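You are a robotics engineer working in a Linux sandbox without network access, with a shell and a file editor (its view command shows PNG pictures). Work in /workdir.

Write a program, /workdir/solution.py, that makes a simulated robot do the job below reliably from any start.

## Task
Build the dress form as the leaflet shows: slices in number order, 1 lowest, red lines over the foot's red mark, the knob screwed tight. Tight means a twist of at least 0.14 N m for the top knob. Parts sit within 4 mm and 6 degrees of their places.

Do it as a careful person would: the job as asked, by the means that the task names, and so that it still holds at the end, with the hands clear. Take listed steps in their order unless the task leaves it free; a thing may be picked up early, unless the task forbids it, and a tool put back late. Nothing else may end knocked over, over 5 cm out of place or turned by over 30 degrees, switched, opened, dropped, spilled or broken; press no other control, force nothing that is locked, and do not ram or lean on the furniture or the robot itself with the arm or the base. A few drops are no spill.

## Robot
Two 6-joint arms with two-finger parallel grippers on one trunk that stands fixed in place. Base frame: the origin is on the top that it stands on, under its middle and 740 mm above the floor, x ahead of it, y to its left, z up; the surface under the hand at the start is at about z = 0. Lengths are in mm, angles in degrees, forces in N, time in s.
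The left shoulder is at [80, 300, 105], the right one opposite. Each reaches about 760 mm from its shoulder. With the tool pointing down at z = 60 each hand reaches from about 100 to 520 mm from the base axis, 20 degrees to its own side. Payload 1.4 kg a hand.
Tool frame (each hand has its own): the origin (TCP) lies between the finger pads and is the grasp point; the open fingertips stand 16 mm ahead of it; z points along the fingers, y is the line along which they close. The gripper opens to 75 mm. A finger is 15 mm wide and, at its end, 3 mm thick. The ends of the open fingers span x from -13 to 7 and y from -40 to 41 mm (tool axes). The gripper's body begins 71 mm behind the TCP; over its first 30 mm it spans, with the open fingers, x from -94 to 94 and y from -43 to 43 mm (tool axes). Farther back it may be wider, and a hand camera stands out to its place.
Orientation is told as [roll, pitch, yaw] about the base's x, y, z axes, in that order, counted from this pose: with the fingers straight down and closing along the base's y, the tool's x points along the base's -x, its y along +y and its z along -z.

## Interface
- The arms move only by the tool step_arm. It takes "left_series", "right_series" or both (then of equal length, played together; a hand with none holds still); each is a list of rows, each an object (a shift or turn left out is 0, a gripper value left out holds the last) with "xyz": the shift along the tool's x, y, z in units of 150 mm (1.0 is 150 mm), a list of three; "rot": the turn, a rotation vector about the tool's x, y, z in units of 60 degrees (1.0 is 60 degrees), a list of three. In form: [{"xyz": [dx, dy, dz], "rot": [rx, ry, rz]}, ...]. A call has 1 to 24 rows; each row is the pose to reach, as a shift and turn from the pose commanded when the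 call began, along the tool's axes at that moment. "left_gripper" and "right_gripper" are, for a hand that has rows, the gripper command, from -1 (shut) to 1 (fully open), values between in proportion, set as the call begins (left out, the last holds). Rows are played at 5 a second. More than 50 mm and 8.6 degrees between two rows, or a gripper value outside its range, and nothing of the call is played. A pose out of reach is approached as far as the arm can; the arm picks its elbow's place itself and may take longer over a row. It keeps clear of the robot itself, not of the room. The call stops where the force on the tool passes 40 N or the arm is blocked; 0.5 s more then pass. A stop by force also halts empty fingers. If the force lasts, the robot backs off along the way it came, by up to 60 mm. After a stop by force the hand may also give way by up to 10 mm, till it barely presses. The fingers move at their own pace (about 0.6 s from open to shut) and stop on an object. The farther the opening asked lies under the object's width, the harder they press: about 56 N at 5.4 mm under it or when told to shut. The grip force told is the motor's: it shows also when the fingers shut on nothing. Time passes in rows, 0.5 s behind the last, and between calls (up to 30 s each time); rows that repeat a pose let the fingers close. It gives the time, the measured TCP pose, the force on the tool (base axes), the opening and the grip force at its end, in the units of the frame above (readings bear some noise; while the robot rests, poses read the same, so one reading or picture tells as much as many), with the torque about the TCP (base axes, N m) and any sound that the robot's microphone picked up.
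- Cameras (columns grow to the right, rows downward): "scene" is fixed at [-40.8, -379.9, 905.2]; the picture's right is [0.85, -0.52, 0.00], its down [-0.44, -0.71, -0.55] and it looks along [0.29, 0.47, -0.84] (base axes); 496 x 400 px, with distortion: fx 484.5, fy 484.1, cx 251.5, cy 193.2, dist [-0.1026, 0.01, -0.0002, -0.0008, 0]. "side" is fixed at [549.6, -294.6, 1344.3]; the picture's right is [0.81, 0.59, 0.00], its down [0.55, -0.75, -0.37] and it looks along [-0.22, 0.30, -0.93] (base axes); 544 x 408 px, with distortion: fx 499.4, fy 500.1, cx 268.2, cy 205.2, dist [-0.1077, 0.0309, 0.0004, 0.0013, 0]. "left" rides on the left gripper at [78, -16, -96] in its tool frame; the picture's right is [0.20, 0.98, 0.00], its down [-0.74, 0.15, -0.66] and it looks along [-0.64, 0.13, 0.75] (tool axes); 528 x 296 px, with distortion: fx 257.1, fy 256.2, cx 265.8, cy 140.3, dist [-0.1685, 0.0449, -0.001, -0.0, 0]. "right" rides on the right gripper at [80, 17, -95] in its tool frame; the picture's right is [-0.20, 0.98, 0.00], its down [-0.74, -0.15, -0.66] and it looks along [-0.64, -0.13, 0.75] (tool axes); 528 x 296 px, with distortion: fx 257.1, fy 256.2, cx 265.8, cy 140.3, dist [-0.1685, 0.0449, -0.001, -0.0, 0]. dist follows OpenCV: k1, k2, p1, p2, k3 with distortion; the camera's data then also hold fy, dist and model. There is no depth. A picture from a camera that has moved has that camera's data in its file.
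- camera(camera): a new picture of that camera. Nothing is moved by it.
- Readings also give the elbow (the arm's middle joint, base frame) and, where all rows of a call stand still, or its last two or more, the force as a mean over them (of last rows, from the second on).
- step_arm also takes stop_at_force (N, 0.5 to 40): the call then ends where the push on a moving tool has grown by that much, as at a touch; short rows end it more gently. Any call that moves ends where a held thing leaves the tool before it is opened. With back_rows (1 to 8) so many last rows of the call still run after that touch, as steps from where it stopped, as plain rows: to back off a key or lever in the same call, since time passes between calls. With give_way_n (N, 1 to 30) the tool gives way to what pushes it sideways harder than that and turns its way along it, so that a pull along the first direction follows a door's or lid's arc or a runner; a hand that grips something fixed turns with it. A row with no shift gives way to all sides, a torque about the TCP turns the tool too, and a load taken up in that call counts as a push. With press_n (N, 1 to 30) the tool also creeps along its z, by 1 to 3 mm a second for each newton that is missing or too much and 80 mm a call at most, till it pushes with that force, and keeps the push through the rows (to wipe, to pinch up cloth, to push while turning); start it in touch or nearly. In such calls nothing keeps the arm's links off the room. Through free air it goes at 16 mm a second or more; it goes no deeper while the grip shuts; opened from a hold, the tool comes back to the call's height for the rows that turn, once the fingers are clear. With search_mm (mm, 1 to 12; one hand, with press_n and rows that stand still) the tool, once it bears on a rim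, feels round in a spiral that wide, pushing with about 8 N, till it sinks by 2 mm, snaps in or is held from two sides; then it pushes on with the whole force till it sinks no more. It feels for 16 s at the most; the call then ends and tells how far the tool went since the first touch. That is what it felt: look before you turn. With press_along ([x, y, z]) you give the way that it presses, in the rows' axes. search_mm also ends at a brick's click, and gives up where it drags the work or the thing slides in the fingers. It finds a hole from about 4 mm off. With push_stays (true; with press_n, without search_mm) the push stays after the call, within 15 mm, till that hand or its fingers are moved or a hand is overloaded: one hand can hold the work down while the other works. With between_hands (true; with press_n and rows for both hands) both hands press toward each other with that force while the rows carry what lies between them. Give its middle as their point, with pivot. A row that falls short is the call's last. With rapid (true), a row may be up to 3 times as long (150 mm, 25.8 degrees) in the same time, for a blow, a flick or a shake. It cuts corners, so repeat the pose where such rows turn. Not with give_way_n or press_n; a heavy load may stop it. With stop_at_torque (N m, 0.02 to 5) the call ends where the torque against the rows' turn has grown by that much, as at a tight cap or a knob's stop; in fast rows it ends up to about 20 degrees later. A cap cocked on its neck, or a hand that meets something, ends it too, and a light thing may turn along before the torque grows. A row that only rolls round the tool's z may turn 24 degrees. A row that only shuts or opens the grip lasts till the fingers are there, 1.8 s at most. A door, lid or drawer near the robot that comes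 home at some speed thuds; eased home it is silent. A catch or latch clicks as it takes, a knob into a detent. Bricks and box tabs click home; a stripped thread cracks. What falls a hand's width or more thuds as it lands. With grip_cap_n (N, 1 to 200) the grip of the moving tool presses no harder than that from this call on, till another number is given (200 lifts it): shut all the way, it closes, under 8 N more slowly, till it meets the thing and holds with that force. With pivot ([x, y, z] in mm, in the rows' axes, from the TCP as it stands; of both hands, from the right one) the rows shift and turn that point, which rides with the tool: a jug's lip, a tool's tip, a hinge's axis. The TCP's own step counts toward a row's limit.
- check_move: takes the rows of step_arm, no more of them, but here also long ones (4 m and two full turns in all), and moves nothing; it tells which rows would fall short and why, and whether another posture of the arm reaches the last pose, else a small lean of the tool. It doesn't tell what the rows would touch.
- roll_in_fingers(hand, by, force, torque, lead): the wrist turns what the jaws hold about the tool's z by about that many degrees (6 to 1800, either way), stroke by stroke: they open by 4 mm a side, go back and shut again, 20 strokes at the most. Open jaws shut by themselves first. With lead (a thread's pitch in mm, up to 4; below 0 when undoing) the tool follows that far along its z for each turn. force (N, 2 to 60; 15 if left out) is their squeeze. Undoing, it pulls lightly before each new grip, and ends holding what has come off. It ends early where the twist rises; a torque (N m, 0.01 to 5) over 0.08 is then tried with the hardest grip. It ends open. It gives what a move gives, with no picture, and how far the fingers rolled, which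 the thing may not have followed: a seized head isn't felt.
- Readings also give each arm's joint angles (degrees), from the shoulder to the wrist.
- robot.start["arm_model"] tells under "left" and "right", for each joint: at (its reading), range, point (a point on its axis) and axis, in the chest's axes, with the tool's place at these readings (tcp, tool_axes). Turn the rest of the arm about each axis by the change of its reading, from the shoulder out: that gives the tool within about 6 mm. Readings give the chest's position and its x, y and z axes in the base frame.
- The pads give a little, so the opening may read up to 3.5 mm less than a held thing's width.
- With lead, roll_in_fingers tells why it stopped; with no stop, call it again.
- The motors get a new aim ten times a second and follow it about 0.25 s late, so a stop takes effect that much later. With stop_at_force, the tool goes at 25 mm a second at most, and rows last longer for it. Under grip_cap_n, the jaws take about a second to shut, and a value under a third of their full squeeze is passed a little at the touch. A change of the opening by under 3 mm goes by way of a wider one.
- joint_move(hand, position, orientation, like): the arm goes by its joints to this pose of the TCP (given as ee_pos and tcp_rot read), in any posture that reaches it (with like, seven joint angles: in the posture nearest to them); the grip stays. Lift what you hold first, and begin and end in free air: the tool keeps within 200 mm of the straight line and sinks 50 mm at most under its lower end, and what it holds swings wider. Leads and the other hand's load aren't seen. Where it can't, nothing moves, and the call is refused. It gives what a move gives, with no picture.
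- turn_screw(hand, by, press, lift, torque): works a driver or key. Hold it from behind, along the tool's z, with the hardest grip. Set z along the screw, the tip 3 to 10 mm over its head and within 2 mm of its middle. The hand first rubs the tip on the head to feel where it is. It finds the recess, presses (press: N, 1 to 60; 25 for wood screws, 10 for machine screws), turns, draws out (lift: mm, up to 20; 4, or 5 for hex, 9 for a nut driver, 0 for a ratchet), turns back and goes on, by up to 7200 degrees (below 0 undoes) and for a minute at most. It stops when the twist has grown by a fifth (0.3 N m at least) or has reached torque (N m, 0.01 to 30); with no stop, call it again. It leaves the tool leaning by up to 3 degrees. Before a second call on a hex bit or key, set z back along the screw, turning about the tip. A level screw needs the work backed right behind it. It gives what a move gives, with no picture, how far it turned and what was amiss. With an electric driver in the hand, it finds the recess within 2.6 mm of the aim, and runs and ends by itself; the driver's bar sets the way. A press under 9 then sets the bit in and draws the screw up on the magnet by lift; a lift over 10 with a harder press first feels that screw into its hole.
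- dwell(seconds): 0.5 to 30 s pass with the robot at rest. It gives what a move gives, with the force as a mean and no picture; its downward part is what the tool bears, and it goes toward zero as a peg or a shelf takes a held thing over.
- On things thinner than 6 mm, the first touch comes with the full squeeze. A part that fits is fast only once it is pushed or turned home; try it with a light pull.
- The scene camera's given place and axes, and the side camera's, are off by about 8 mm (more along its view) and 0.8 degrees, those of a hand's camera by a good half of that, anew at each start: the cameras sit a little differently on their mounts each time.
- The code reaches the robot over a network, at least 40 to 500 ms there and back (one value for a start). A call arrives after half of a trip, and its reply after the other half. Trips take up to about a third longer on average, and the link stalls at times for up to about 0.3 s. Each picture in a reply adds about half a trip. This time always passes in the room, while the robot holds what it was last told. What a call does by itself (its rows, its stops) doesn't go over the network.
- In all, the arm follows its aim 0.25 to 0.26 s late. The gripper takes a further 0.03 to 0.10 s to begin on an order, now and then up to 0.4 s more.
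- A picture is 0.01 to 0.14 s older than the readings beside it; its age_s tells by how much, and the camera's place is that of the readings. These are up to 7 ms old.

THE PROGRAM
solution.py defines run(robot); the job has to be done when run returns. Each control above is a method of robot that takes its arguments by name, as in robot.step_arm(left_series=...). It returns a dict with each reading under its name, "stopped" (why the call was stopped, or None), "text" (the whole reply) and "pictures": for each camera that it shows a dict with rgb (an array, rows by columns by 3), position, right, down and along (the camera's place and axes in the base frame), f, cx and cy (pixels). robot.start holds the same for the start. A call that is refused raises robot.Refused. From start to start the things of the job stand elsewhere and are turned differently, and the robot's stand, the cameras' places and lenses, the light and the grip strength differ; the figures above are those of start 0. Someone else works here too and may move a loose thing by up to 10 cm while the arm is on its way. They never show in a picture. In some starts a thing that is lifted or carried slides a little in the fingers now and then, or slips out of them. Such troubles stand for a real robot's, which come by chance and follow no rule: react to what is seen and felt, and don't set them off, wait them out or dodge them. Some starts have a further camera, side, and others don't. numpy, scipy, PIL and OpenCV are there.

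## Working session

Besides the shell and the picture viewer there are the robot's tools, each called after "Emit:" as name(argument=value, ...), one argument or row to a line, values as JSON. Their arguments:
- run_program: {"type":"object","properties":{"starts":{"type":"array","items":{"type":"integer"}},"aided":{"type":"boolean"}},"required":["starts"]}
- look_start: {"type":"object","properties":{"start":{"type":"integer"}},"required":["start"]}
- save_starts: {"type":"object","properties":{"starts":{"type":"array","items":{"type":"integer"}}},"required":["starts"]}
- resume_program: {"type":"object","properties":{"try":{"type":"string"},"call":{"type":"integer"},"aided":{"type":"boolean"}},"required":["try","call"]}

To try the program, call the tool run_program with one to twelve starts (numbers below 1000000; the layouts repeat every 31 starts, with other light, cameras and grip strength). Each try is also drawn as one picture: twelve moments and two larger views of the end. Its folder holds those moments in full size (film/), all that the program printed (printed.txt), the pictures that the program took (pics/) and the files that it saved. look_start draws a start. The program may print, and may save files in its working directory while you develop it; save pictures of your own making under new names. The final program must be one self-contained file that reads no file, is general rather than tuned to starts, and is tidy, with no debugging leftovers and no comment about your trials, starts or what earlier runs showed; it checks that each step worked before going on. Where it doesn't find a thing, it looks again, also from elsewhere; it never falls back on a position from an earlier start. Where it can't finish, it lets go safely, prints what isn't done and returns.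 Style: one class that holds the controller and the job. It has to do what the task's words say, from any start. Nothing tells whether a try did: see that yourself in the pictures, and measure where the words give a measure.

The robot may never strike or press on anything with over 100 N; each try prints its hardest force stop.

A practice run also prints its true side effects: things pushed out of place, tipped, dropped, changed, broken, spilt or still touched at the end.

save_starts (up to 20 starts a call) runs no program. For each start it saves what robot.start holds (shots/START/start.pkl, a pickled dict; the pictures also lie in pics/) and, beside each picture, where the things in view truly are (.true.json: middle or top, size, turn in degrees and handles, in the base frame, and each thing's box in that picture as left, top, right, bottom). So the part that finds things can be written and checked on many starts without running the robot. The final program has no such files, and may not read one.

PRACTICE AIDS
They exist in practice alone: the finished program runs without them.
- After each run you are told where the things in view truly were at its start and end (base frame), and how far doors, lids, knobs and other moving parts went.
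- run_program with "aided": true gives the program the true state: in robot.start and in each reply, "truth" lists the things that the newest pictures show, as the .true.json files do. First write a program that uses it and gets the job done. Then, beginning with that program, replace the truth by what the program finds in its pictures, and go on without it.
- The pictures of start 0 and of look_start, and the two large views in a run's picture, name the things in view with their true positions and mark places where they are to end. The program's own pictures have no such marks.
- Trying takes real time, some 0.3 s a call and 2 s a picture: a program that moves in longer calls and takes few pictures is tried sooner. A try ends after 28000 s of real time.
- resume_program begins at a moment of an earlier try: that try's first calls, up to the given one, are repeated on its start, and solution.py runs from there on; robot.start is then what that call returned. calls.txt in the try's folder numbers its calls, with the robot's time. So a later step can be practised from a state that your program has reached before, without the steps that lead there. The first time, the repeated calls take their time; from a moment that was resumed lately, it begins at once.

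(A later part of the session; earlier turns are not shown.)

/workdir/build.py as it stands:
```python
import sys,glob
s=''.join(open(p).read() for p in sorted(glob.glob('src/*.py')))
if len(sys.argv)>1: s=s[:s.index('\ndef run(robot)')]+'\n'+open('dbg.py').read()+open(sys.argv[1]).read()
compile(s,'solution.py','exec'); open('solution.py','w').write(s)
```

```bash
cd /workdir && cat src/f_plan.py
```

```text
    # ---------------------------------------------------------------- planning

    def grip_line(self, name, turn):
        """A part's width between the pads when the hand heads so far from its yaw, and the middle of that width."""
        spans = self.shapes[name].spans[np.round(np.asarray(turn) / 5).astype(int) % 72]
        return np.ptp(spans, axis=-1), spans.mean(-1)

    def open_for(self, name, turn=0):
        return min(np.max(self.grip_line(name, turn)[0]) + 18, FULL_OPEN)

    @staticmethod
    def tip_depth(axes):
        """How far the fingertips reach below the TCP."""
        return -(FINGER[-1, 0] * axes[..., 2, 2:] + FINGER[-1, 1:3] * axes[..., 2, :1]).min(-1)

    def grasp_pose(self, name, place, turn, tilt, height=0):
        """The tool's pose to grip a part at a place, heading so many degrees from the part's yaw."""
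        yaw, turn, tilt, height = np.broadcast_arrays(place[..., 2], turn, tilt, height)
        axes = hand_axes(yaw + turn, tilt)
        offset = np.stack([np.full(yaw.shape, -2.5), self.grip_line(name, turn)[1],
                           height + TIP_HEIGHTS.get(name, 2.0) + self.tip_depth(axes)], -1)
        return place * [1, 1, 0] + apply(rot(2, yaw + turn), offset), axes

    def table_margin(self, hand, name, point, axes, opening):
        """The room to come in along the fingers, grip and lift a part; putting it down needs the same."""
        back = -APPROACH * axes[..., 2]
        points = np.stack([point, point + back / 3, point + back, point + APPROACH * UP], -2)
        return self.margin(hand, points, axes[..., None, :, :], opening, [name])

    def pick_margin(self, hand, name, place, turn, tilt):
        return self.table_margin(hand, name, *self.grasp_pose(name, place, turn, tilt), self.open_for(name, turn))

    def rod_margin(self, hand, name, foot, turn, tilt):
        """The room to bring a part over the rod and down it."""
        heights = np.array([ROD_TOP + 15, max(self.seat(name), ROD_TOP - 85)])
        points, axes = self.grasp_pose(name, foot[..., None, :], np.asarray(turn)[..., None],
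                                       np.asarray(tilt)[..., None], heights)
        return self.margin(hand, points, axes, self.open_for(name), [name, "foot"])

    @staticmethod
    def turns(name, step=10):
        """A slice is gripped across its depth, a turned part from any side."""
        return np.arange(0, 360, 180 if name in SLICES else step)

    def rod_grasps(self, hand, name, places, foot, step=10):
        """Margins by place, turn and tilt of the grips with which a part can also go on the rod."""
        turns = self.turns(name, step)[:, None]
        at_rod = self.rod_margin(hand, name, foot, turns, ROD_TILTS)
        at_rod = at_rod if name in SLICES else at_rod.max(0)
        return np.minimum(self.pick_margin(hand, name, places[..., None, None, :], turns, ROD_TILTS), at_rod)

    def plan_grasp(self, name):
        """A turn and tilt for the building hand to take a part straight to the rod, if there is one."""
        place, turns = self.state[self.slots[name]], self.turns(name)
        margins = self.rod_grasps(self.builder, name, place, self.state[self.slots["foot"]])
        aside = np.abs(wrap(place[2] + turns - self.radial(self.builder, place)))[:, None]
        turn, tilt = np.unravel_index(np.argmax(np.minimum(margins, 12) - aside / 60 - ROD_TILTS / 10), margins.shape)
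        return (turns[turn], ROD_TILTS[tilt]) if margins[turn, tilt] > 2.5 else None

    def free_spots(self, name, gap):
        """Points on the table among the parts' places where a thing has this gap all round."""
        cells = np.argwhere(self.table > self.shapes[name].radius + 12)
        spots = ROOM_CORNER[:2] + ROOM_CELL * (cells + 0.5)
        posts = self.posts([name])
        posts[:, 2] += 35 * (posts[:, 3] > 100)
        free = post_gaps(spots, posts).min(1) > self.shapes[name].radius + gap
        return spots[free & (length(spots[:, None] - self.first_places).min(1) < 130)]

    def free_places(self, name, count):
        """Random free spots for a part, each with a random yaw."""
        spots = self.free_spots(name, 12)
        if not len(spots):
            raise Trouble(f"there is no room on the table for the {name}")
        return np.c_[spots[self.random.integers(len(spots), size=count)], self.random.uniform(0, 360, count)]

    def waiting_places(self, name):
        """Free places for a part, and what each is worth for taking it on to the rod; the best come first."""
        places = self.free_places(name, 500)
        onward = self.rod_grasps(self.builder, name, places, self.state[self.slots["foot"]], 90).max((1, 2))
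        order = np.argsort(-onward)
        worth = np.clip(onward, -15, 10) - 8 * (onward < 4) - length(places[:, :2] - self.place(name)[0][:2]) / 100
        return places[order], worth[order]

    def plan_move(self, name, places, worths):
        """A grip with which a part can be laid at one of these places: its room, the hand, the turn and the tilt."""
        place, count = self.state[self.slots[name]], max(60, (worths > -4).sum())
        grips, plans = [], []
        for hand, turn in itertools.product(self.fit_hands(), range(0, 360, 15)):
            if self.grip_line(name, turn)[0] < FULL_OPEN - 8:
                skew = abs(self.skew(name, turn))
                margins = np.minimum(self.pick_margin(hand, name, place, turn, TABLE_TILTS), 10)
                ease = margins - 4 * (skew > 0) - skew / 30 - np.abs(TABLE_TILTS - 15) / 20
                grips += [(ease[k], margins[k], hand, turn, TABLE_TILTS[k]) for k in np.argsort(-ease)[:3]]
        for ease, margin, hand, turn, tilt in sorted(grips, reverse=True)[:12]:
            room = np.minimum(self.pick_margin(hand, name, places[:count], turn, tilt), margin)
            worth = worths[:count] + ease - margin + room - 20 * (room < min(margin, 2)) - 20 * (room < 2)
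            plans.append((worth.max(), margin, hand, turn, tilt))
        return max(plans, key=lambda plan: plan[0])[1:]

    def scrapes(self, name, spots):
        """How much closer than is good a thing comes to another on its straight way to each of these spots."""
        ways = np.linspace(self.place(name)[0][:2], spots[:, :2], 12)
        gaps = post_gaps(ways, self.posts([name])) - self.shapes[name].radius
        return np.maximum(np.minimum(gaps[0], 4) - gaps, 0).max((0, 2))

    def plan_drag(self, name, places, worths):
        """A way to draw a slice toward these places with a fingertip in its hole: room, hand, spot and tool axes."""
        place, spots = self.place(name)[0], places * [1, 1, 0]
        costs = self.scrapes(name, spots) / 2 + np.abs(length(spots - place) - 70) / 15 - worths / 4
        headings, tilts = (grid.ravel() for grid in np.meshgrid(range(0, 360, 10), range(25, 51, 5)))
        axes, plans = hand_axes(headings, tilts), []
        for hand, k in itertools.product(self.fit_hands(), np.argsort(costs)[:15:3]):
            points = self.hook_point(np.linspace(place, spots[k], 5)[:, None], axes)
            room = self.table_margin(hand, name, points, axes, 0).min(0)
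            worth = np.minimum(room, 6) + 3 * np.minimum(room, 2) - np.abs(tilts - 40) / 10 - costs[k]
            plans.append((worth.max(), room[np.argmax(worth)], hand, spots[k], axes[np.argmax(worth)]))
        return max(plans, key=lambda plan: plan[0])[1:]

    @staticmethod
    def hook_point(place, axes):
        """Where the tool is when the lower corner of the shut fingers is in the mouth of a slice's hole."""
        return place + SLICE_HEIGHT * UP - apply(axes, [FINGER[-1, 1] - 1, 0, FINGER[-1, 0]])

    @staticmethod
    def lean_cost(name, axis_rise):
        """Grows with a part's lean when it is let go, up to where it would no longer topple upright."""
        lean = np.degrees(np.arccos(np.clip(axis_rise, -1, 1)))
        return 25 * np.minimum(lean / (72 if name in SLICES else 38), 1.2) ** 2

    def plan_rescue(self, name, lie):
        """A grip on a fallen part with which it can be turned nearest to upright: hand, pose, opening, part's axes."""
        axis, tilts = lie.axes[:, 2], np.arange(-44, 45, 8)
        bed = lie.axes @ rot(1, 180 * (axis[2] < 0)) if abs(axis[2]) > 0.7 else rot(2, bearing(axis))
        corners = self.corners(name) @ lie.axes.T @ bed
        ups = hand_axes(0, np.linspace(-1, 1, 25) * (80 if name in SLICES else 50))[:, 2]
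        plans = []
        for hand, quarter, skew in itertools.product(self.fit_hands(), range(0, 360, 90), (-15, 0, 15)):
            axes = hand_axes(quarter + skew, tilts)
            across = corners @ axes[0, :, 1]
            if np.ptp(across) > FULL_OPEN - 8:
                continue
            heights = corners[:, 2].min() + 2 + 10 * length(bed[2, :2]) + self.tip_depth(axes)
            points = lie.middle + ((across.min() + across.max()) / 2 * axes[..., 1] + np.outer(heights, UP)) @ bed.T
            axes, opening = bed @ axes, min(np.ptp(across) + 18, FULL_OPEN)
            room = self.table_margin(hand, name, points, axes, opening)
            for ends in [lie.axes] + [lie.axes @ rot(1, 180)] * (name in REVERSIBLE):
                worth = (np.minimum(room, 6) + 3 * np.minimum(room, 0) + 4 * self.random.random(len(room))
                         - abs(skew) / 3 - self.lean_cost(name, (ends[:, 2] @ axes @ ups.T).max(-1)))
                k = np.argmax(worth)
                plans.append((worth[k], room[k], hand, points[k], axes[k], opening, ends))
        _, room, *plan = max(plans, key=lambda plan: plan[0], default=(0, -np.inf))
        if room < -16:
            raise Trouble(f"no hand can get at the fallen {name}")
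        return plan

    def plan_release(self, hand):
        """The tool's pose to let a leaning part topple upright, or else to leave it where the hand can tilt freely."""
        held, (offset, turn) = self.held[hand], self.load_pose(hand)
        shape, tilts = self.shapes[held.name], np.arange(-84, 85, 7)
        ups = hand_axes(0, tilts)[:, 2]
        middle = ups @ (offset + shape.height / 2 * turn[:, 2])
        body = np.vstack([BODY_BALLS, CAMERA_BALLS])
        heights = np.maximum(-middle - (self.corners(held.name) @ turn.T @ ups.T).min(0),
                             (6 + body[:, 3] - ups @ body[:, :3].T).max(-1))
        places = self.free_places(held.name, 300)
        points = places[:, None] * [1, 1, 0] + np.outer(heights, UP)
        axes = hand_axes(places[:, 2:], tilts)
        room = np.minimum(self.table_margin(hand, held.name, points, axes, held.opening), 6)
        alone = post_gaps(places, self.posts()).min(1) - shape.radius
        spacious = np.minimum(alone, 50) / 6 + np.maximum(room[:, np.abs(tilts) == 35].min(1), -10) / 2
        worth = (room - 50 * (room < 2) + spacious[:, None] - self.lean_cost(held.name, ups @ turn[:, 2])
                 - 4 * (heights + middle) / shape.radius)
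        best = np.unravel_index(np.argmax(worth), worth.shape)
        return points[best], axes[best]

    @staticmethod
    def skew(name, turn):
        """How far a grip is from the one across a slice's depth."""
        return wrap(2 * turn) / 2 * (name in SLICES)

    @staticmethod
    def squeeze(name, askew):
        """The grip force: firm on sloping sides, gentle where a hard one would spin the part out."""
        return FIRM_GRIP if name in TAPERED else GENTLE_GRIP if askew else FULL_GRIP

    def fit_hands(self):
        """The hands whose errors are known well enough to work with."""
        return [hand for hand in SIDE if np.sqrt(self.spread.diagonal()[self.slots[hand][3:6]]).max() < 1.5]

    def foot_grasp_pose(self, way, turn, tilt):
        """The tool's pose on the rod when the foot has changed its x, y and yaw and been lifted by so much."""
        foot = self.state[self.slots["foot"]] + way[..., :3]
        return foot * [1, 1, 0] + (ROD_GRIP_HEIGHT + way[..., 3:]) * UP, hand_axes(foot[..., 2] + turn, tilt)

    def plan_foot_stroke(self, goal):
        """The grip on the rod that takes the foot nearest to its goal: hand, turn, tilt, and the foot's way.

        The way is a row of changes of x, y and yaw and of lifts. A grip may be skew: the rod turns to meet it.
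        """
        foot = self.state[self.slots["foot"]]
        wanted, far = wrap(goal[2] - foot[2]), length((goal - foot)[:2])
        turn, skew, tilt, swing, shift = (grid.ravel() for grid in np.meshgrid(
            range(0, 360, 90), [-18, 0, 18], [38, 46, 60], np.r_[-80:81:10, wanted], [0, 1] if far > 10 else [0]))
        swing = np.where(swing == wanted, np.clip(wanted - skew, -80, 80), swing)
        shares = np.clip(np.linspace(-0.2, 1.2, 8), 0, 1)
        ways = np.dstack([np.outer(shift, shares)[..., None] * (goal - foot)[:2],
                          skew[:, None] + np.outer(swing, shares), np.outer(shift, [0] + 6 * [FOOT_LIFT] + [0])])
        points, axes = self.foot_grasp_pose(ways[:, [0, *range(8), 7]], turn[:, None], tilt[:, None])
        points[:, [0, -1]] -= ROD_APPROACH * axes[..., 2][:, [0, -1]]
        gain = shift * (far + 30) - np.abs(wrap(wanted - skew - swing)) - np.abs(skew) / 2 - tilt / 8
        plans = []
        for hand in self.fit_hands():
            margins = self.margin(hand, points, axes, ROD_OPENING, ["foot"])
            worth = gain + 12 * np.minimum(margins, 5) - 30 * (hand != self.builder) + 3 * self.random.random(len(gain))
            best = np.argmax(worth)
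            plans.append((worth[best], margins[best], hand, turn[best], tilt[best], ways[best]))
        _, room, *plan = max(plans, key=lambda plan: plan[0])
        if room < 0:
            raise Trouble("no hand can get at the rod")
        return plan

    def plan_foot(self):
        """Chooses the building hand, and a place and yaw for the foot at which that hand can work the rod."""
        foot = self.state[self.slots["foot"]]
        spots = self.free_spots("foot", 10)
        scrapes = self.scrapes("foot", spots)
        chosen = np.argsort(scrapes + length(spots - foot[:2]) / 20 + self.random.uniform(0, 20, len(spots)))[:120]
        spots, scrapes = np.vstack([foot[:2], spots[chosen]]), np.r_[0, scrapes[chosen]][:, None]
        moved = length(spots - foot[:2])[:, None]
        loose = [name for name in PARTS if name in self.known and name not in self.stacked]
        plans = []
        for hand in self.fit_hands():
            direct = {name: self.pick_margin(hand, name, self.state[self.slots[name]], self.turns(name, 30)[:, None],
                                             ROD_TILTS[1:3]).max(-1) > 3 for name in loose}
            facing = np.c_[spots, self.radial(hand, spots)]
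            sweep = (self.rod_margin(hand, "knob", facing[:, None], np.arange(-40, 41, 10), ROD_TILTS[2]) > 3).sum(1)
            for turn in (0, 180):
                yaws = np.c_[np.full(len(spots), foot[2]), facing[:, 2:] - turn + np.array([-15, 0, 15])]
                places = np.dstack([np.repeat(spots[:, None], 4, 1), yaws])
                room = self.rod_margin(hand, SLICES[0], places[..., None, :], turn, ROD_TILTS[1:3])
                turned = np.abs(wrap(yaws - foot[2]))
                regrips = sum(not (ok[turn // 180] if name in SLICES else ok.any()) for name, ok in direct.items())
                worth = (2 * np.minimum(room, [8, 14]).mean(-1) + 1.5 * np.minimum(sweep, 8)[:, None] - regrips / 2
                         - 6 * (moved > 0) - moved / 60 - scrapes - 2 * (turned > 0) - turned / 90)
                plans.append((worth.max(), hand, places.reshape(-1, 3)[np.argmax(worth)]))
        return max(plans, key=lambda plan: plan[0])[1:]

    def viewpoints(self, hand, target, distance, tilts):
        """Joint readings, with their headings, that show a point just beyond the fingertips."""
        heading, tilt = (grid.ravel() for grid in np.meshgrid(np.arange(-100, 101, 10), tilts))
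        heading = heading + self.radial(hand, target)
        axes = hand_axes(heading, tilt)
        for share in (1, 0.85, 0.7):
            sight = self.mount[hand][0] + share * distance * np.array([-0.43, 0.1 * SIDE[hand], 0.897])
            points = (target - apply(axes, sight))[:, None]
            good = (self.margin(hand, points, axes[:, None], FULL_OPEN) > 14) & (points[:, 0, 2] > 75)
            if good.sum() > 5:
                break
        return self.joints_for(hand, points[good, 0], axes[good]), heading[good]

    def knob_arc(self):
        """The tool's poses, clockwise round the knob, over the widest arc that the building hand can sweep."""
        foot = self.state[self.slots["foot"]]
        turns = self.radial(self.builder, foot) - foot[2] + KNOB_STEP * np.arange(6, -7, -1)
        arcs = []
        for tilt in ROD_TILTS:
            runs = ndimage.label(self.rod_margin(self.builder, "knob", foot, turns, tilt) > 2)[0]
            arcs += [(turns[runs == run], tilt) for run in range(1, runs.max() + 1)]
        turns, tilt = max(arcs, key=lambda arc: len(arc[0]), default=([], 0))
        if len(turns) < 3:
            raise Trouble("the hand has no room to turn the knob")
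        return self.grasp_pose("knob", foot, turns, tilt, self.seat("knob") + 2)
```

```bash
cd /workdir && sed -n 1,280p src/g_job.py
```

```text
    # ---------------------------------------------------------------- looking round

    def survey(self, scatter=0):
        """Views of the whole table from both hands."""
        views = []
        for hand in ("right", "left"):
            self.use(hand)
            for q in SURVEY:
                self.travel(hand, q + scatter * self.random.uniform(-1, 1, 6) * [1, 0, 0, 0, 1, 1], 0)
                views.append(self.look(hand))
        return views

    def explore(self):
        """Learns the arms' errors, finds the things and maps the room, keeping high until that is known."""
        self.set_room(np.where(length(np.abs(self.cells()) - [60, 300]) > 150, 270, -100))
        for hand in SIDE:
            self.rise(hand, 315)
        views = self.survey()
        self.calibrate_roughly(views)
        if not self.known:
            raise Trouble("no slice is in sight")
        for index, view in enumerate(views):
            if index % len(SURVEY) < 2:
                self.observe_fingers(view)
            for name in sorted(self.known):
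                self.observe(view, name)
        for name in SLICES + ["foot", "collar", "knob", "neck", "stem", "hem plate"]:
            if name not in self.known:
                self.find(name, views)
            self.first_places = np.array([self.place(known)[0][:2] for known in self.known])
        self.map_room(views)
        if not self.fit_hands():
            raise Trouble("the arms' errors could not be learnt")

    def views_of(self, target, distance, tilts, count):
        """Views of a point, by the building hand if it can: the handiest one, or several from different sides."""
        for hand in sorted(self.fit_hands(), key=lambda hand: hand != self.builder):
            choices, headings = self.viewpoints(hand, target, distance, tilts)
            if len(choices):
                self.use(hand)
                for share in np.linspace(0.1, 0.9, count):
                    aside = np.abs(headings - np.quantile(headings, share)) * (count > 1)
                    self.travel(hand, choices[np.argmin(length(choices - self.aim[hand]) + 10 * aside)])
                    yield self.look(hand)
                return

    def looks_for(self, name):
        """Sets of views in which to search for a thing: round where it last was, then all over the table."""
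        last = self.place(name)[0]
        views = list(self.views_of(last, 380, range(-20, 21, 10), 3)) if last.any() else []
        if views:
            yield views
        yield self.survey(10)

    def search(self, name, rescues=0):
        """Looks for a thing that is not where it was, and stands it up if it has fallen. Tells if it was found."""
        self.known.discard(name)
        if name == "foot":
            return any(self.find(name, views, 0.7) for views in self.looks_for(name))
        for spot in (spot for views in self.looks_for(name) for spot in self.likely_spots(name, views)):
            views = (list(self.views_of(spot, 250, range(-20, 31, 10), 4))
                     or list(self.views_of(spot, 350, range(-40, 61, 10), 4)))
            if not views:
                continue
            lie = self.make_out(name, views, spot)
            raised = lie.score > 0.4 and lie.middle[2] > self.shapes[name].height / 2 + 4
            if (rescues or not raised) and self.find(name, views, 0.75):
                return True
            if lie.score > 0.4:
                if rescues > 3:
                    raise Trouble(f"the {name} won't stand upright")
                self.rescue(name, lie)
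                return self.search(name, rescues + 1)
        return False

    def locate(self, name):
        if name not in self.known and not self.search(name):
            raise Trouble(f"the {name} is not to be found")

    def observe_form(self, view):
        """Learns from the rod, the foot and the top of the stack. Tells which of them the view bears out."""
        names = SLICES[-1:] + ["neck", "collar"] if "knob" in self.stacked else ["foot"] + self.stacked[-2:] + ["rod"]
        for retry in (True, False):
            fits = {name: self.observe(view, name) for name in names}
            seen = {name for name, found in fits.items() if found and found.good}
            if seen or not retry or not any(fits.values()):
                return seen
            self.unsettle("foot", 3)

    def check_foot(self):
        """Looks at the foot from two sides, and searches for it if it is not where it should be."""
        views = self.views_of(self.place("foot")[0] + 40 * UP, 330, [0, 10, 20, 30], 2)
        if not any([self.observe_form(view) - {"rod"} for view in views]):
            self.known.discard("foot")
            self.locate("foot")

    # ---------------------------------------------------------------- holding parts

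    def load_pose(self, hand):
        """The held part's pose in the tool's frame."""
        place, turn = self.camera_mount(hand)
        return place + turn @ self.held[hand].point, turn @ self.held[hand].axes

    def carry_pose(self, hand, point, axes):
        """The tool's pose at which the held part has this pose."""
        offset, turn = self.load_pose(hand)
        return point - apply(axes @ turn.T, offset), axes @ turn.T

    def load_place(self, hand):
        """Where the held part's base is."""
        point, axes = self.pose(hand)
        return point + axes @ self.load_pose(hand)[0]

    def load_balls(self, hand):
        if not self.held[hand]:
            return None
        shape, (offset, turn) = self.shapes[self.held[hand].name], self.load_pose(hand)
        rim = rot(2, np.arange(90, 450, 30))[..., 0] * (shape.spans[::6, 1:] - 6)
        centres = np.vstack([rim, [0, 0, 0]]) + shape.height / 2 * UP
        return np.c_[offset + centres @ turn.T, np.full(len(centres), max(shape.height / 2 + 2, 8))]

    def feel_load(self, hand):
        """Notices by the fingers' opening that the held part has slipped out."""
        held = self.held[hand]
        if held and self.opening(hand) < 0.5 * held.width:
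            self.lose(held.name, self.load_place(hand))
            self.held[hand] = None
            raise Trouble(f"the {held.name} slipped out of the fingers")

    def measure_load(self, view, spins=()):
        """Finds in a view how the part sits in the fingers; it may have slid, spun, or swung about the closing line."""
        held, turn = self.held[view.hand], self.camera_mount(view.hand)[1]
        frame = np.kron(np.eye(2), turn)
        pivot, best = self.relative(view, "tool")[0], None
        trials = [(0, 0, 1), *((0, spin, 3) for spin in spins), *((swing, 0, 3) for swing in (0, -12, 12, -25, 25))]
        for swing, spin, doubt in trials:
            tip = from_rotvec(swing * turn[1])
            spread = frame.T @ np.diag(np.square(doubt * np.array([1.5, 1.5, 1.5, 1.5, 2, 2]))) @ frame
            found = self.fit(view, self.shapes[held.name], pivot + tip @ (held.point - pivot),
                             tip @ held.axes @ rot(2, spin), spread, view.finger_depth)
            if found and (best is None or found.score * found.agreement > 1.1 * best.score * best.agreement):
                best = found
            if best and best.score * best.agreement > 0.85 * held.clarity:
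                break
        if best is None or best.score * best.agreement < 0.15:
            raise Trouble(f"the {held.name} can't be made out in the fingers")
        held.point, held.axes, held.clarity = best.point, best.axes, best.score * best.agreement
        view.hand_depth = self.draw(view, view.finger_depth.copy(), self.shapes[held.name], held.point, held.axes)
        return best

    def confirm(self, view, name):
        """Checks in a close view that a part still lies where it is believed to be, and refines that place."""
        self.unsettle(name, [1, 1, 1.5])
        found = self.observe(view, name)
        there = [seen for seen in self.spot_slices(view) if length(seen.place[:2] - self.place(name)[0][:2]) < 15]
        if not (found and found.good) or any(seen.name != name and seen.likeness > 0.62 for seen in there):
            self.known.discard(name)
            raise Trouble(f"the {name} is not where it was")

    def pick(self, hand, name, turn, tilt):
        """Takes a part up from the table."""
        def goal(back):
            point, axes = self.grasp_pose(name, self.state[self.slots[name]], turn, tilt)
            return point - back * axes[:, 2], axes

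        self.use(hand)
        self.travel(hand, self.joints_for(hand, *goal(APPROACH)), self.open_for(name, turn))
        self.confirm(self.look(hand), name)
        self.slide(hand, *goal(28))
        self.confirm(self.look(hand), name)
        self.slide(hand, *goal(0), stride=8)
        self.settle(hand, *goal(0), within=1.0)
        skew = self.skew(name, turn)
        self.grip(hand, 0, self.squeeze(name, askew=skew != 0))
        # A slice that is gripped askew may spin toward its narrowest width.
        spins = np.linspace(0, skew, int(abs(skew) / 10) + 1)
        spins = spins[np.abs(self.opening(hand) + 2 - self.grip_line(name, turn - spins)[0]) < 5 + 3 * (skew != 0)]
        if not len(spins):
            self.grip(hand, self.open_for(name, turn))
            self.slide(hand, *goal(APPROACH))
            self.known.discard(name)
            raise Trouble(f"the fingers missed the {name}")
        self.lift(hand, name, *self.place(name), self.open_for(name, turn), turn, spins)

    def lift(self, hand, name, point, axes, opening, turn=0, spins=()):
        """Lifts a part that was gripped in this pose, and looks how it sits in the fingers."""
        camera, camera_axes = self.camera_pose(SimpleNamespace(hand=hand, q=self.joints(hand), way=self.way[hand]))
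        self.held[hand] = SimpleNamespace(name=name, point=(point - camera) @ camera_axes, axes=camera_axes.T @ axes,
                                          width=self.opening(hand), clarity=0.5, opening=opening, turn=turn)
        self.rise(hand, self.pose(hand)[0][2] + APPROACH)
        self.measure_load(self.look(hand), spins)

    def drag(self, hand, name, spot, axes):
        """Draws a slice out of a corner where the fingers can't get round it, with their tips in its hole."""
        def hook(height):
            return self.hook_point(self.place(name)[0] + height * UP, axes)

        self.use(hand)
        self.travel(hand, self.joints_for(hand, hook(8) - APPROACH * axes[:, 2], axes), ROD_OPENING)
        self.confirm(self.look(hand), name)
        self.slide(hand, hook(8) - 20 * axes[:, 2], axes)
        self.confirm(self.look(hand), name)
        self.grip(hand, 0)
        self.slide(hand, hook(4), axes)
        self.settle(hand, hook(4), axes, within=1.0)
        self.slide(hand, hook(-8), axes, stride=4)
        self.known.discard(name)
        way = np.linspace(0, spot - self.place(name)[0], 6)
        self.trace(hand, hook(-4) + way, axes, 10)
        self.lose(name, spot)
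        self.rise(hand, self.pose(hand)[0][2] + APPROACH)

    def rescue(self, name, lie):
        """Takes up a fallen part as it lies and puts it down upright, or at least where that is easier to do."""
        hand, point, axes, opening, part_axes = self.plan_rescue(name, lie)
        self.put(name, np.r_[lie.middle[:2], bearing(lie.axes[:, 0])], 5)
        try:
            self.use(hand)
            self.travel(hand, self.joints_for(hand, point - APPROACH * axes[:, 2], axes), opening)
        finally:
            self.known.discard(name)
        self.slide(hand, point, axes, stride=8)
        self.settle(hand, point, axes, within=1.0)
        self.grip(hand, 0, self.squeeze(name, askew=True))
        if self.opening(hand) < 5:
            self.grip(hand, opening)
            return self.back_off(hand)
        self.lift(hand, name, lie.middle - self.shapes[name].height / 2 * part_axes[:, 2], part_axes, opening)
        self.free_hands()

    def let_go(self, hand):
        """Opens the fingers and draws back along them."""
        held, self.held[hand] = self.held[hand], None
        self.grip(hand, held.opening if held else ROD_OPENING)
        self.back_off(hand)

    def back_off(self, hand):
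        point, axes = self.pose(hand)
        ways = np.linspace(point - APPROACH * axes[:, 2], point, 12, endpoint=False)
        reached = self.joint_room(hand, self.joints_for(hand, ways, axes)) > 0
        if reached.any():
            self.slide(hand, ways[np.argmax(reached)])

    def put_down(self, hand, place):
        """Sets the held part on the table."""
        def goal(height):
            return self.carry_pose(hand, np.r_[place[:2], height], rot(2, place[2]))

        name = self.held[hand].name
        self.travel(hand, self.joints_for(hand, *goal(APPROACH)))
        self.measure_load(self.look(hand))
        self.slide(hand, *goal(10))
        self.slide(hand, *goal(-1), stride=6)
        self.put(name, np.r_[self.load_place(hand)[:2], place[2]], [2, 2, 4])
        self.let_go(hand)
        self.confirm(self.look(hand), name)

    def lay_aside(self, hand, places, worths):
        """Puts the held part down at the best of these places that the hand has room for, as it holds the part."""
        held = self.held[hand]
        points, axes = self.carry_pose(hand, places * [1, 1, 0], rot(2, places[:, 2]))
        room = self.table_margin(hand, held.name, points, axes, held.opening)
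        if room.max() < 1:
            return self.tip_out(hand)
        self.put_down(hand, places[np.argmax(worths + np.minimum(room, 10) - 40 * (room < 2))])

    def tip_out(self, hand):
        """Lets go, close over the table, of a part that the hand can't set down flat."""
        name, (point, axes) = self.held[hand].name, self.plan_release(hand)
        self.travel(hand, self.joints_for(hand, point + APPROACH * UP, axes))
        self.slide(hand, point + UP, axes, stride=8)
        self.lose(name, point)
        self.let_go(hand)

    def free_hands(self):
        for hand, held in self.held.items():
            if held:
                self.lay_aside(hand, *self.waiting_places(held.name))
```

```bash
cd /workdir && sed -n 281,560p src/g_job.py
```

```text
    # ---------------------------------------------------------------- the job

    def set_foot(self):
        """Turns the foot by its rod, and shifts it if need be, to where the building hand can thread the slices."""
        self.locate("foot")
        for _ in range(6):
            self.builder, goal = self.plan_foot()
            self.check_foot()
            miss = goal - self.state[self.slots["foot"]]
            if length(miss[:2]) < 10 and abs(wrap(miss[2])) < 8:
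                return
            self.move_foot(*self.plan_foot_stroke(goal))
            self.check_foot()
        raise Trouble("the foot could not be set right")

    def move_foot(self, hand, turn, tilt, way):
        """Grips the rod and turns the foot on the table, taking most of its weight if it also has to shift."""
        self.use(hand)
        point, axes = self.foot_grasp_pose(way[0], turn, tilt)
        self.travel(hand, self.joints_for(hand, point - ROD_APPROACH * axes[:, 2], axes), ROD_OPENING)
        if "rod" not in self.observe_form(self.look(hand)):
            return
        while way[1, 3] > 5 and self.slack(hand, self.joints_for(hand, *self.foot_grasp_pose(way, turn, tilt)),
                                           way[:, 3]).min() < 3:
            way = way * [1, 1, 1, 0.85]
        points, axes = self.foot_grasp_pose(way, turn, tilt)
        self.slide(hand, points[0], axes[0])
        self.settle(hand, points[0], axes[0], within=1)
        self.grip(hand, 0)
        try:
            if self.opening(hand) > 2:
                self.trace(hand, points, axes, 6)
        finally:
            point, end_axes = self.pose(hand)
            self.put("foot", self.state[self.slots["foot"]] + way[0, :3]
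                     + np.r_[(point - points[0])[:2], to_rotvec(end_axes @ axes[0].T)[2]], [5, 5, 7])
            self.let_go(hand)

    def fetch(self, name):
        """Takes a part in the building hand, first moving it elsewhere if it can't go from where it is to the rod."""
        for _ in range(5):
            self.locate(name)
            grasp = self.plan_grasp(name)
            if grasp:
                return self.pick(self.builder, name, *grasp)
            places, worths = self.waiting_places(name)
            room, hand, turn, tilt = self.plan_move(name, places, worths)
            if name in SLICES and room < 1 or name in TAPERED and self.skew(name, turn):
                drag_room, drag_hand, spot, axes = self.plan_drag(name, places, worths)
                if drag_room > np.clip(room + 2, -16, 2):
                    self.drag(drag_hand, name, spot, axes)
                    continue
            if room < -16:
                raise Trouble(f"no hand can get at the {name}")
            self.pick(hand, name, turn, tilt)
            self.lay_aside(hand, places, worths)
        raise Trouble(f"no grip takes the {name} to the rod")

    def rod_pose(self, height, offset=(0, 0, 0)):
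        """The tool's pose with its part's base at a height on the rod, offset along and across the hand and in yaw."""
        held, (point, axes) = self.held[self.builder], self.place("foot")
        shift = axes @ rot(2, held.yaw + held.turn) @ [offset[0], offset[1], height]
        return self.carry_pose(self.builder, point + shift, axes @ rot(2, held.yaw + offset[2]))

    def aim_at_rod(self):
        """Brings the held part over the rod, looking at both until they line up."""
        hand, held = self.builder, self.held[self.builder]
        rooms = {}
        for held.yaw in [0] if held.name in SLICES else range(0, 360, 10):
            points, axes = map(np.array, zip(self.rod_pose(ROD_TOP + 15), self.rod_pose(self.release_height())))
            aside = abs(wrap(bearing(axes[0, :, 2]) - self.radial(hand, points[0])))
            rooms[held.yaw] = min(self.margin(hand, points, axes, held.opening, ["foot"]), 6) - aside / 30
        held.yaw = max(rooms, key=rooms.get)
        if rooms[held.yaw] < -6:
            raise Trouble(f"the {held.name} sits too badly in the fingers")
        self.travel(hand, self.joints_for(hand, *self.rod_pose(ROD_TOP + 15)))
        for _ in range(3):
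            view = self.look(hand)
            self.measure_load(view)
            seen = self.observe_form(view)
            if seen and length(self.rod_pose(ROD_TOP + 15)[0] - self.pose(hand)[0]) < 3:
                return
            self.slide(hand, *self.rod_pose(ROD_TOP + 15))
        if not seen:
            self.free_hands()
            self.set_foot()
            raise Trouble("the rod is not where it was")

    def release_height(self):
        return max(self.seat() + 1.5, ROD_TOP - 85)

    def lower(self, height, offset):
        """Lowers the held part along the rod. Tells whether it got there; the soft arm gives way if it is held up."""
        self.slide(self.builder, *self.rod_pose(height, offset), stride=6)
        return self.load_place(self.builder)[2] < height + 5

    def hover(self, height, offset):
        self.slide(self.builder, *self.rod_pose(height, offset))
        self.settle(self.builder, *self.rod_pose(height, offset))

    def wiggle(self, height, radius, rounds):
        """Keeps bearing on the held part and leads it round a narrowing spiral, with a little twist."""
        shares = np.linspace(1, 0, 10 * rounds)
        offsets = shares[:, None] * rot(2, 360 * rounds * shares)[:, [0, 1, 1], 0] * [radius, radius, 6]
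        poses = [self.rod_pose(height, offset) for offset in [(0, 0, 0), *offsets]]
        self.trace(self.builder, *map(np.array, zip(*poses)), 4)
        self.unsettle("foot", 1)

    def lift_off(self):
        """Lifts the held part clear of the rod's end and looks at both again."""
        hand = self.builder
        self.slide(hand, self.pose(hand)[0] + (ROD_TOP + 15 - self.load_place(hand)[2]) * UP, lag=0)
        self.unsettle("foot", 1.5)
        view = self.look(hand)
        self.measure_load(view)
        self.observe_form(view)

    def thread(self):
        """Puts the held part on the rod, trying a little to each side if it meets the rod's end."""
        hand, release = self.builder, self.release_height()
        over_stud, on_shaft = max(ROD_TOP - 12, release), max(ROD_TOP - 27, release - 1.5)
        for offset in ROD_TRIES:
            self.hover(ROD_TOP + 4, offset)
            if self.lower(over_stud, offset):
                if not self.lower(on_shaft, offset):
                    self.wiggle(on_shaft, 5, 2)
                if self.load_place(hand)[2] < on_shaft + 5:
                    return self.lower(release, offset)
            self.lift_off()
        raise Trouble(f"the {self.held[hand].name} does not go on the rod")

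    def stack(self, name):
        """Fetches a part, threads it and checks that it has slid to its seat. One lost over the rod may be there."""
        if name not in self.known and length(self.place(name)[0] - self.place("foot")[0]) < 30 and self.seated(name):
            return
        self.fetch(name)
        self.aim_at_rod()
        try:
            self.thread()
        except Trouble:
            if self.held[self.builder] and self.load_place(self.builder)[2] > ROD_TOP - 5:
                raise
        self.unsettle("foot", 0.7)
        self.lose(name, self.place("foot")[0])
        self.let_go(self.builder)
        if not self.seated(name):
            if self.search(name):
                raise Trouble(f"the {name} is not on the rod")
            self.stacked.append(name)
            print(f"The {name} was let go on the rod, but its seat could not be made out.")

    def seated(self, name):
        """Counts a part as stacked if a view, from where the hand is or from elsewhere, shows it on its seat."""
        self.stacked.append(name)
        seat, seen = self.place("foot")[0] + self.seat() * UP, False
        try:
            seen = self.seat(name) > 130 and name in self.observe_form(self.look(self.builder))
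            seen = seen or any(name in self.observe_form(view) for count in (1, 3)
                               for view in self.views_of(seat, 280, range(0, 61, 10), count))
        finally:
            if not seen:
                self.stacked.pop()
        return seen

    def held_gap(self):
        """Looks how far the held part's base is above the collar."""
        view = self.look(self.builder)
        point = self.measure_load(view).point
        self.observe_form(view)
        collar, axes, _ = self.relative(view, "collar")
        found = self.observe(view, "collar")
        return (point - (found.point if found and found.good else collar)) @ axes[:, 2] - self.shapes["collar"].height

    def start_knob(self):
        """Fetches the knob and feels for the stud's tip, which lets it sink a little once it is in the hole."""
        hand, wanted = self.builder, KNOB_STARTED
        self.fetch("knob")
        self.aim_at_rod()
        for offset in ROD_TRIES:
            self.hover(ROD_TOP + 3, offset)
            self.lower(ROD_TOP - 6, offset)
            for radius in (3, 5):
                self.wiggle(ROD_TOP, radius, radius - 1)
                gap = self.held_gap()
                if gap < wanted:
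                    self.slide(hand, self.pose(hand)[0], lag=1.5)
                    self.stacked.append("knob")
                    return self.let_go(hand)
                wanted = np.clip(gap - 2, wanted, KNOB_STARTED + 0.7)
            self.lift_off()
        raise Trouble("the knob does not go on the stud")

    def knob_gap(self):
        """Looks how far the knob is above the collar. If it isn't on the rod, it counts as loose again."""
        view = self.look(self.builder)
        self.observe_form(view)
        point, axes, _ = self.relative(view, "knob")
        frame = np.kron(np.eye(2), axes)
        spread = frame @ np.diag(np.square([1.2, 1.2, 2.5, 1.5, 1.5, 0.1])) @ frame.T
        found = self.fit(view, self.shapes["knob"], point + 3 * axes[:, 2], axes, spread, view.hand_depth)
        if found is None or found.score * found.agreement < 0.2:
            self.stacked.remove("knob")
            self.known.discard("knob")
            self.back_off(self.builder)
            raise Trouble("the knob is not on the stud")
        return (found.point - point) @ axes[:, 2]

    def turn_knob(self, twists, force):
        """One clockwise stroke, which ends early if the knob is tight. Gives the angle turned and whether it is."""
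        hand, (points, axes) = self.builder, self.knob_arc()
        self.slide(hand, points[0], axes[0])
        self.grip(hand, 0, force)
        turned, tight = 0, False
        for q in self.joints_for(hand, points, axes)[2::2]:
            if tight or self.opening(hand) < 22 or not self.play(hand, self.rows_between(hand, self.aim[hand], q, 30)):
                break
            turned += 2 * KNOB_STEP
            twists.append(self.reading[hand + "_ft_torque"][2])
            tight = np.mean(twists[-2:]) - np.clip(np.median(twists), 0, 0.1) > KNOB_TWIST
        self.grip(hand, self.open_for("knob"))
        return turned, tight

    def fit_knob(self):
        """Screws the knob down until it takes a firm twist; the form's own weight is all that holds against it."""
        if "knob" not in self.stacked:
            self.start_knob()
        hand, (points, axes) = self.builder, self.knob_arc()
        point, axes = points[len(points) // 2], axes[len(points) // 2]
        self.travel(hand, self.joints_for(hand, point - APPROACH * axes[:, 2], axes), self.open_for("knob"))
        gap, total, twists = self.knob_gap(), 0, [0]
        self.slide(hand, point, axes)
        while total < 9 * 360:
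            turned, tight = self.turn_knob(twists, 25 if gap > 5.5 and total < 540 else FULL_GRIP)
            gap, total = self.knob_gap(), total + (1000 if tight else max(turned, 30))
            if tight and gap < 4:
                return self.back_off(hand)
        self.back_off(hand)
        raise Trouble("the knob does not get tight")

    def persist(self, step, *arguments):
        """Repeats a step that went wrong, a few times at most."""
        for tries_left in range(5, -1, -1):
            try:
                self.free_hands()
                return step(*arguments)
            except (Trouble, self.robot.Refused) as trouble:
                if not tries_left:
                    raise
                print(f"{trouble}; trying again")

    def build(self):
        try:
            self.explore()
            self.persist(self.set_foot)
            for name in PARTS[:-1]:
                self.persist(self.stack, name)
            self.persist(self.fit_knob)
            print("The dress form is built and its knob is tight.")
        except (Trouble, self.robot.Refused) as trouble:
            undone = [name for name in PARTS if name not in self.stacked] + ["tightening the knob"]
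            print(f"Stopped: {trouble}. Not done: {', '.join(undone)}.")
        for hand in SIDE:
            with contextlib.suppress(Trouble, self.robot.Refused):
                self.free_hands()
                self.use(hand)


def run(robot):
    DressFormBuilder(robot).build()
```

```bash
cd /workdir && python3 build.py && awk 'length>120' solution.py | wc -l && grep -n -i -E "truth|open\(|pickle|dbg|debug|start [0-9]|TODO" solution.py; python3 -m pyflakes solution.py 2>&1 | head; python3 -c "import solution; print('ok')"; wc -l solution.py
```

```text
0
python3.13: No module named pyflakes
ok
2067 solution.py
```

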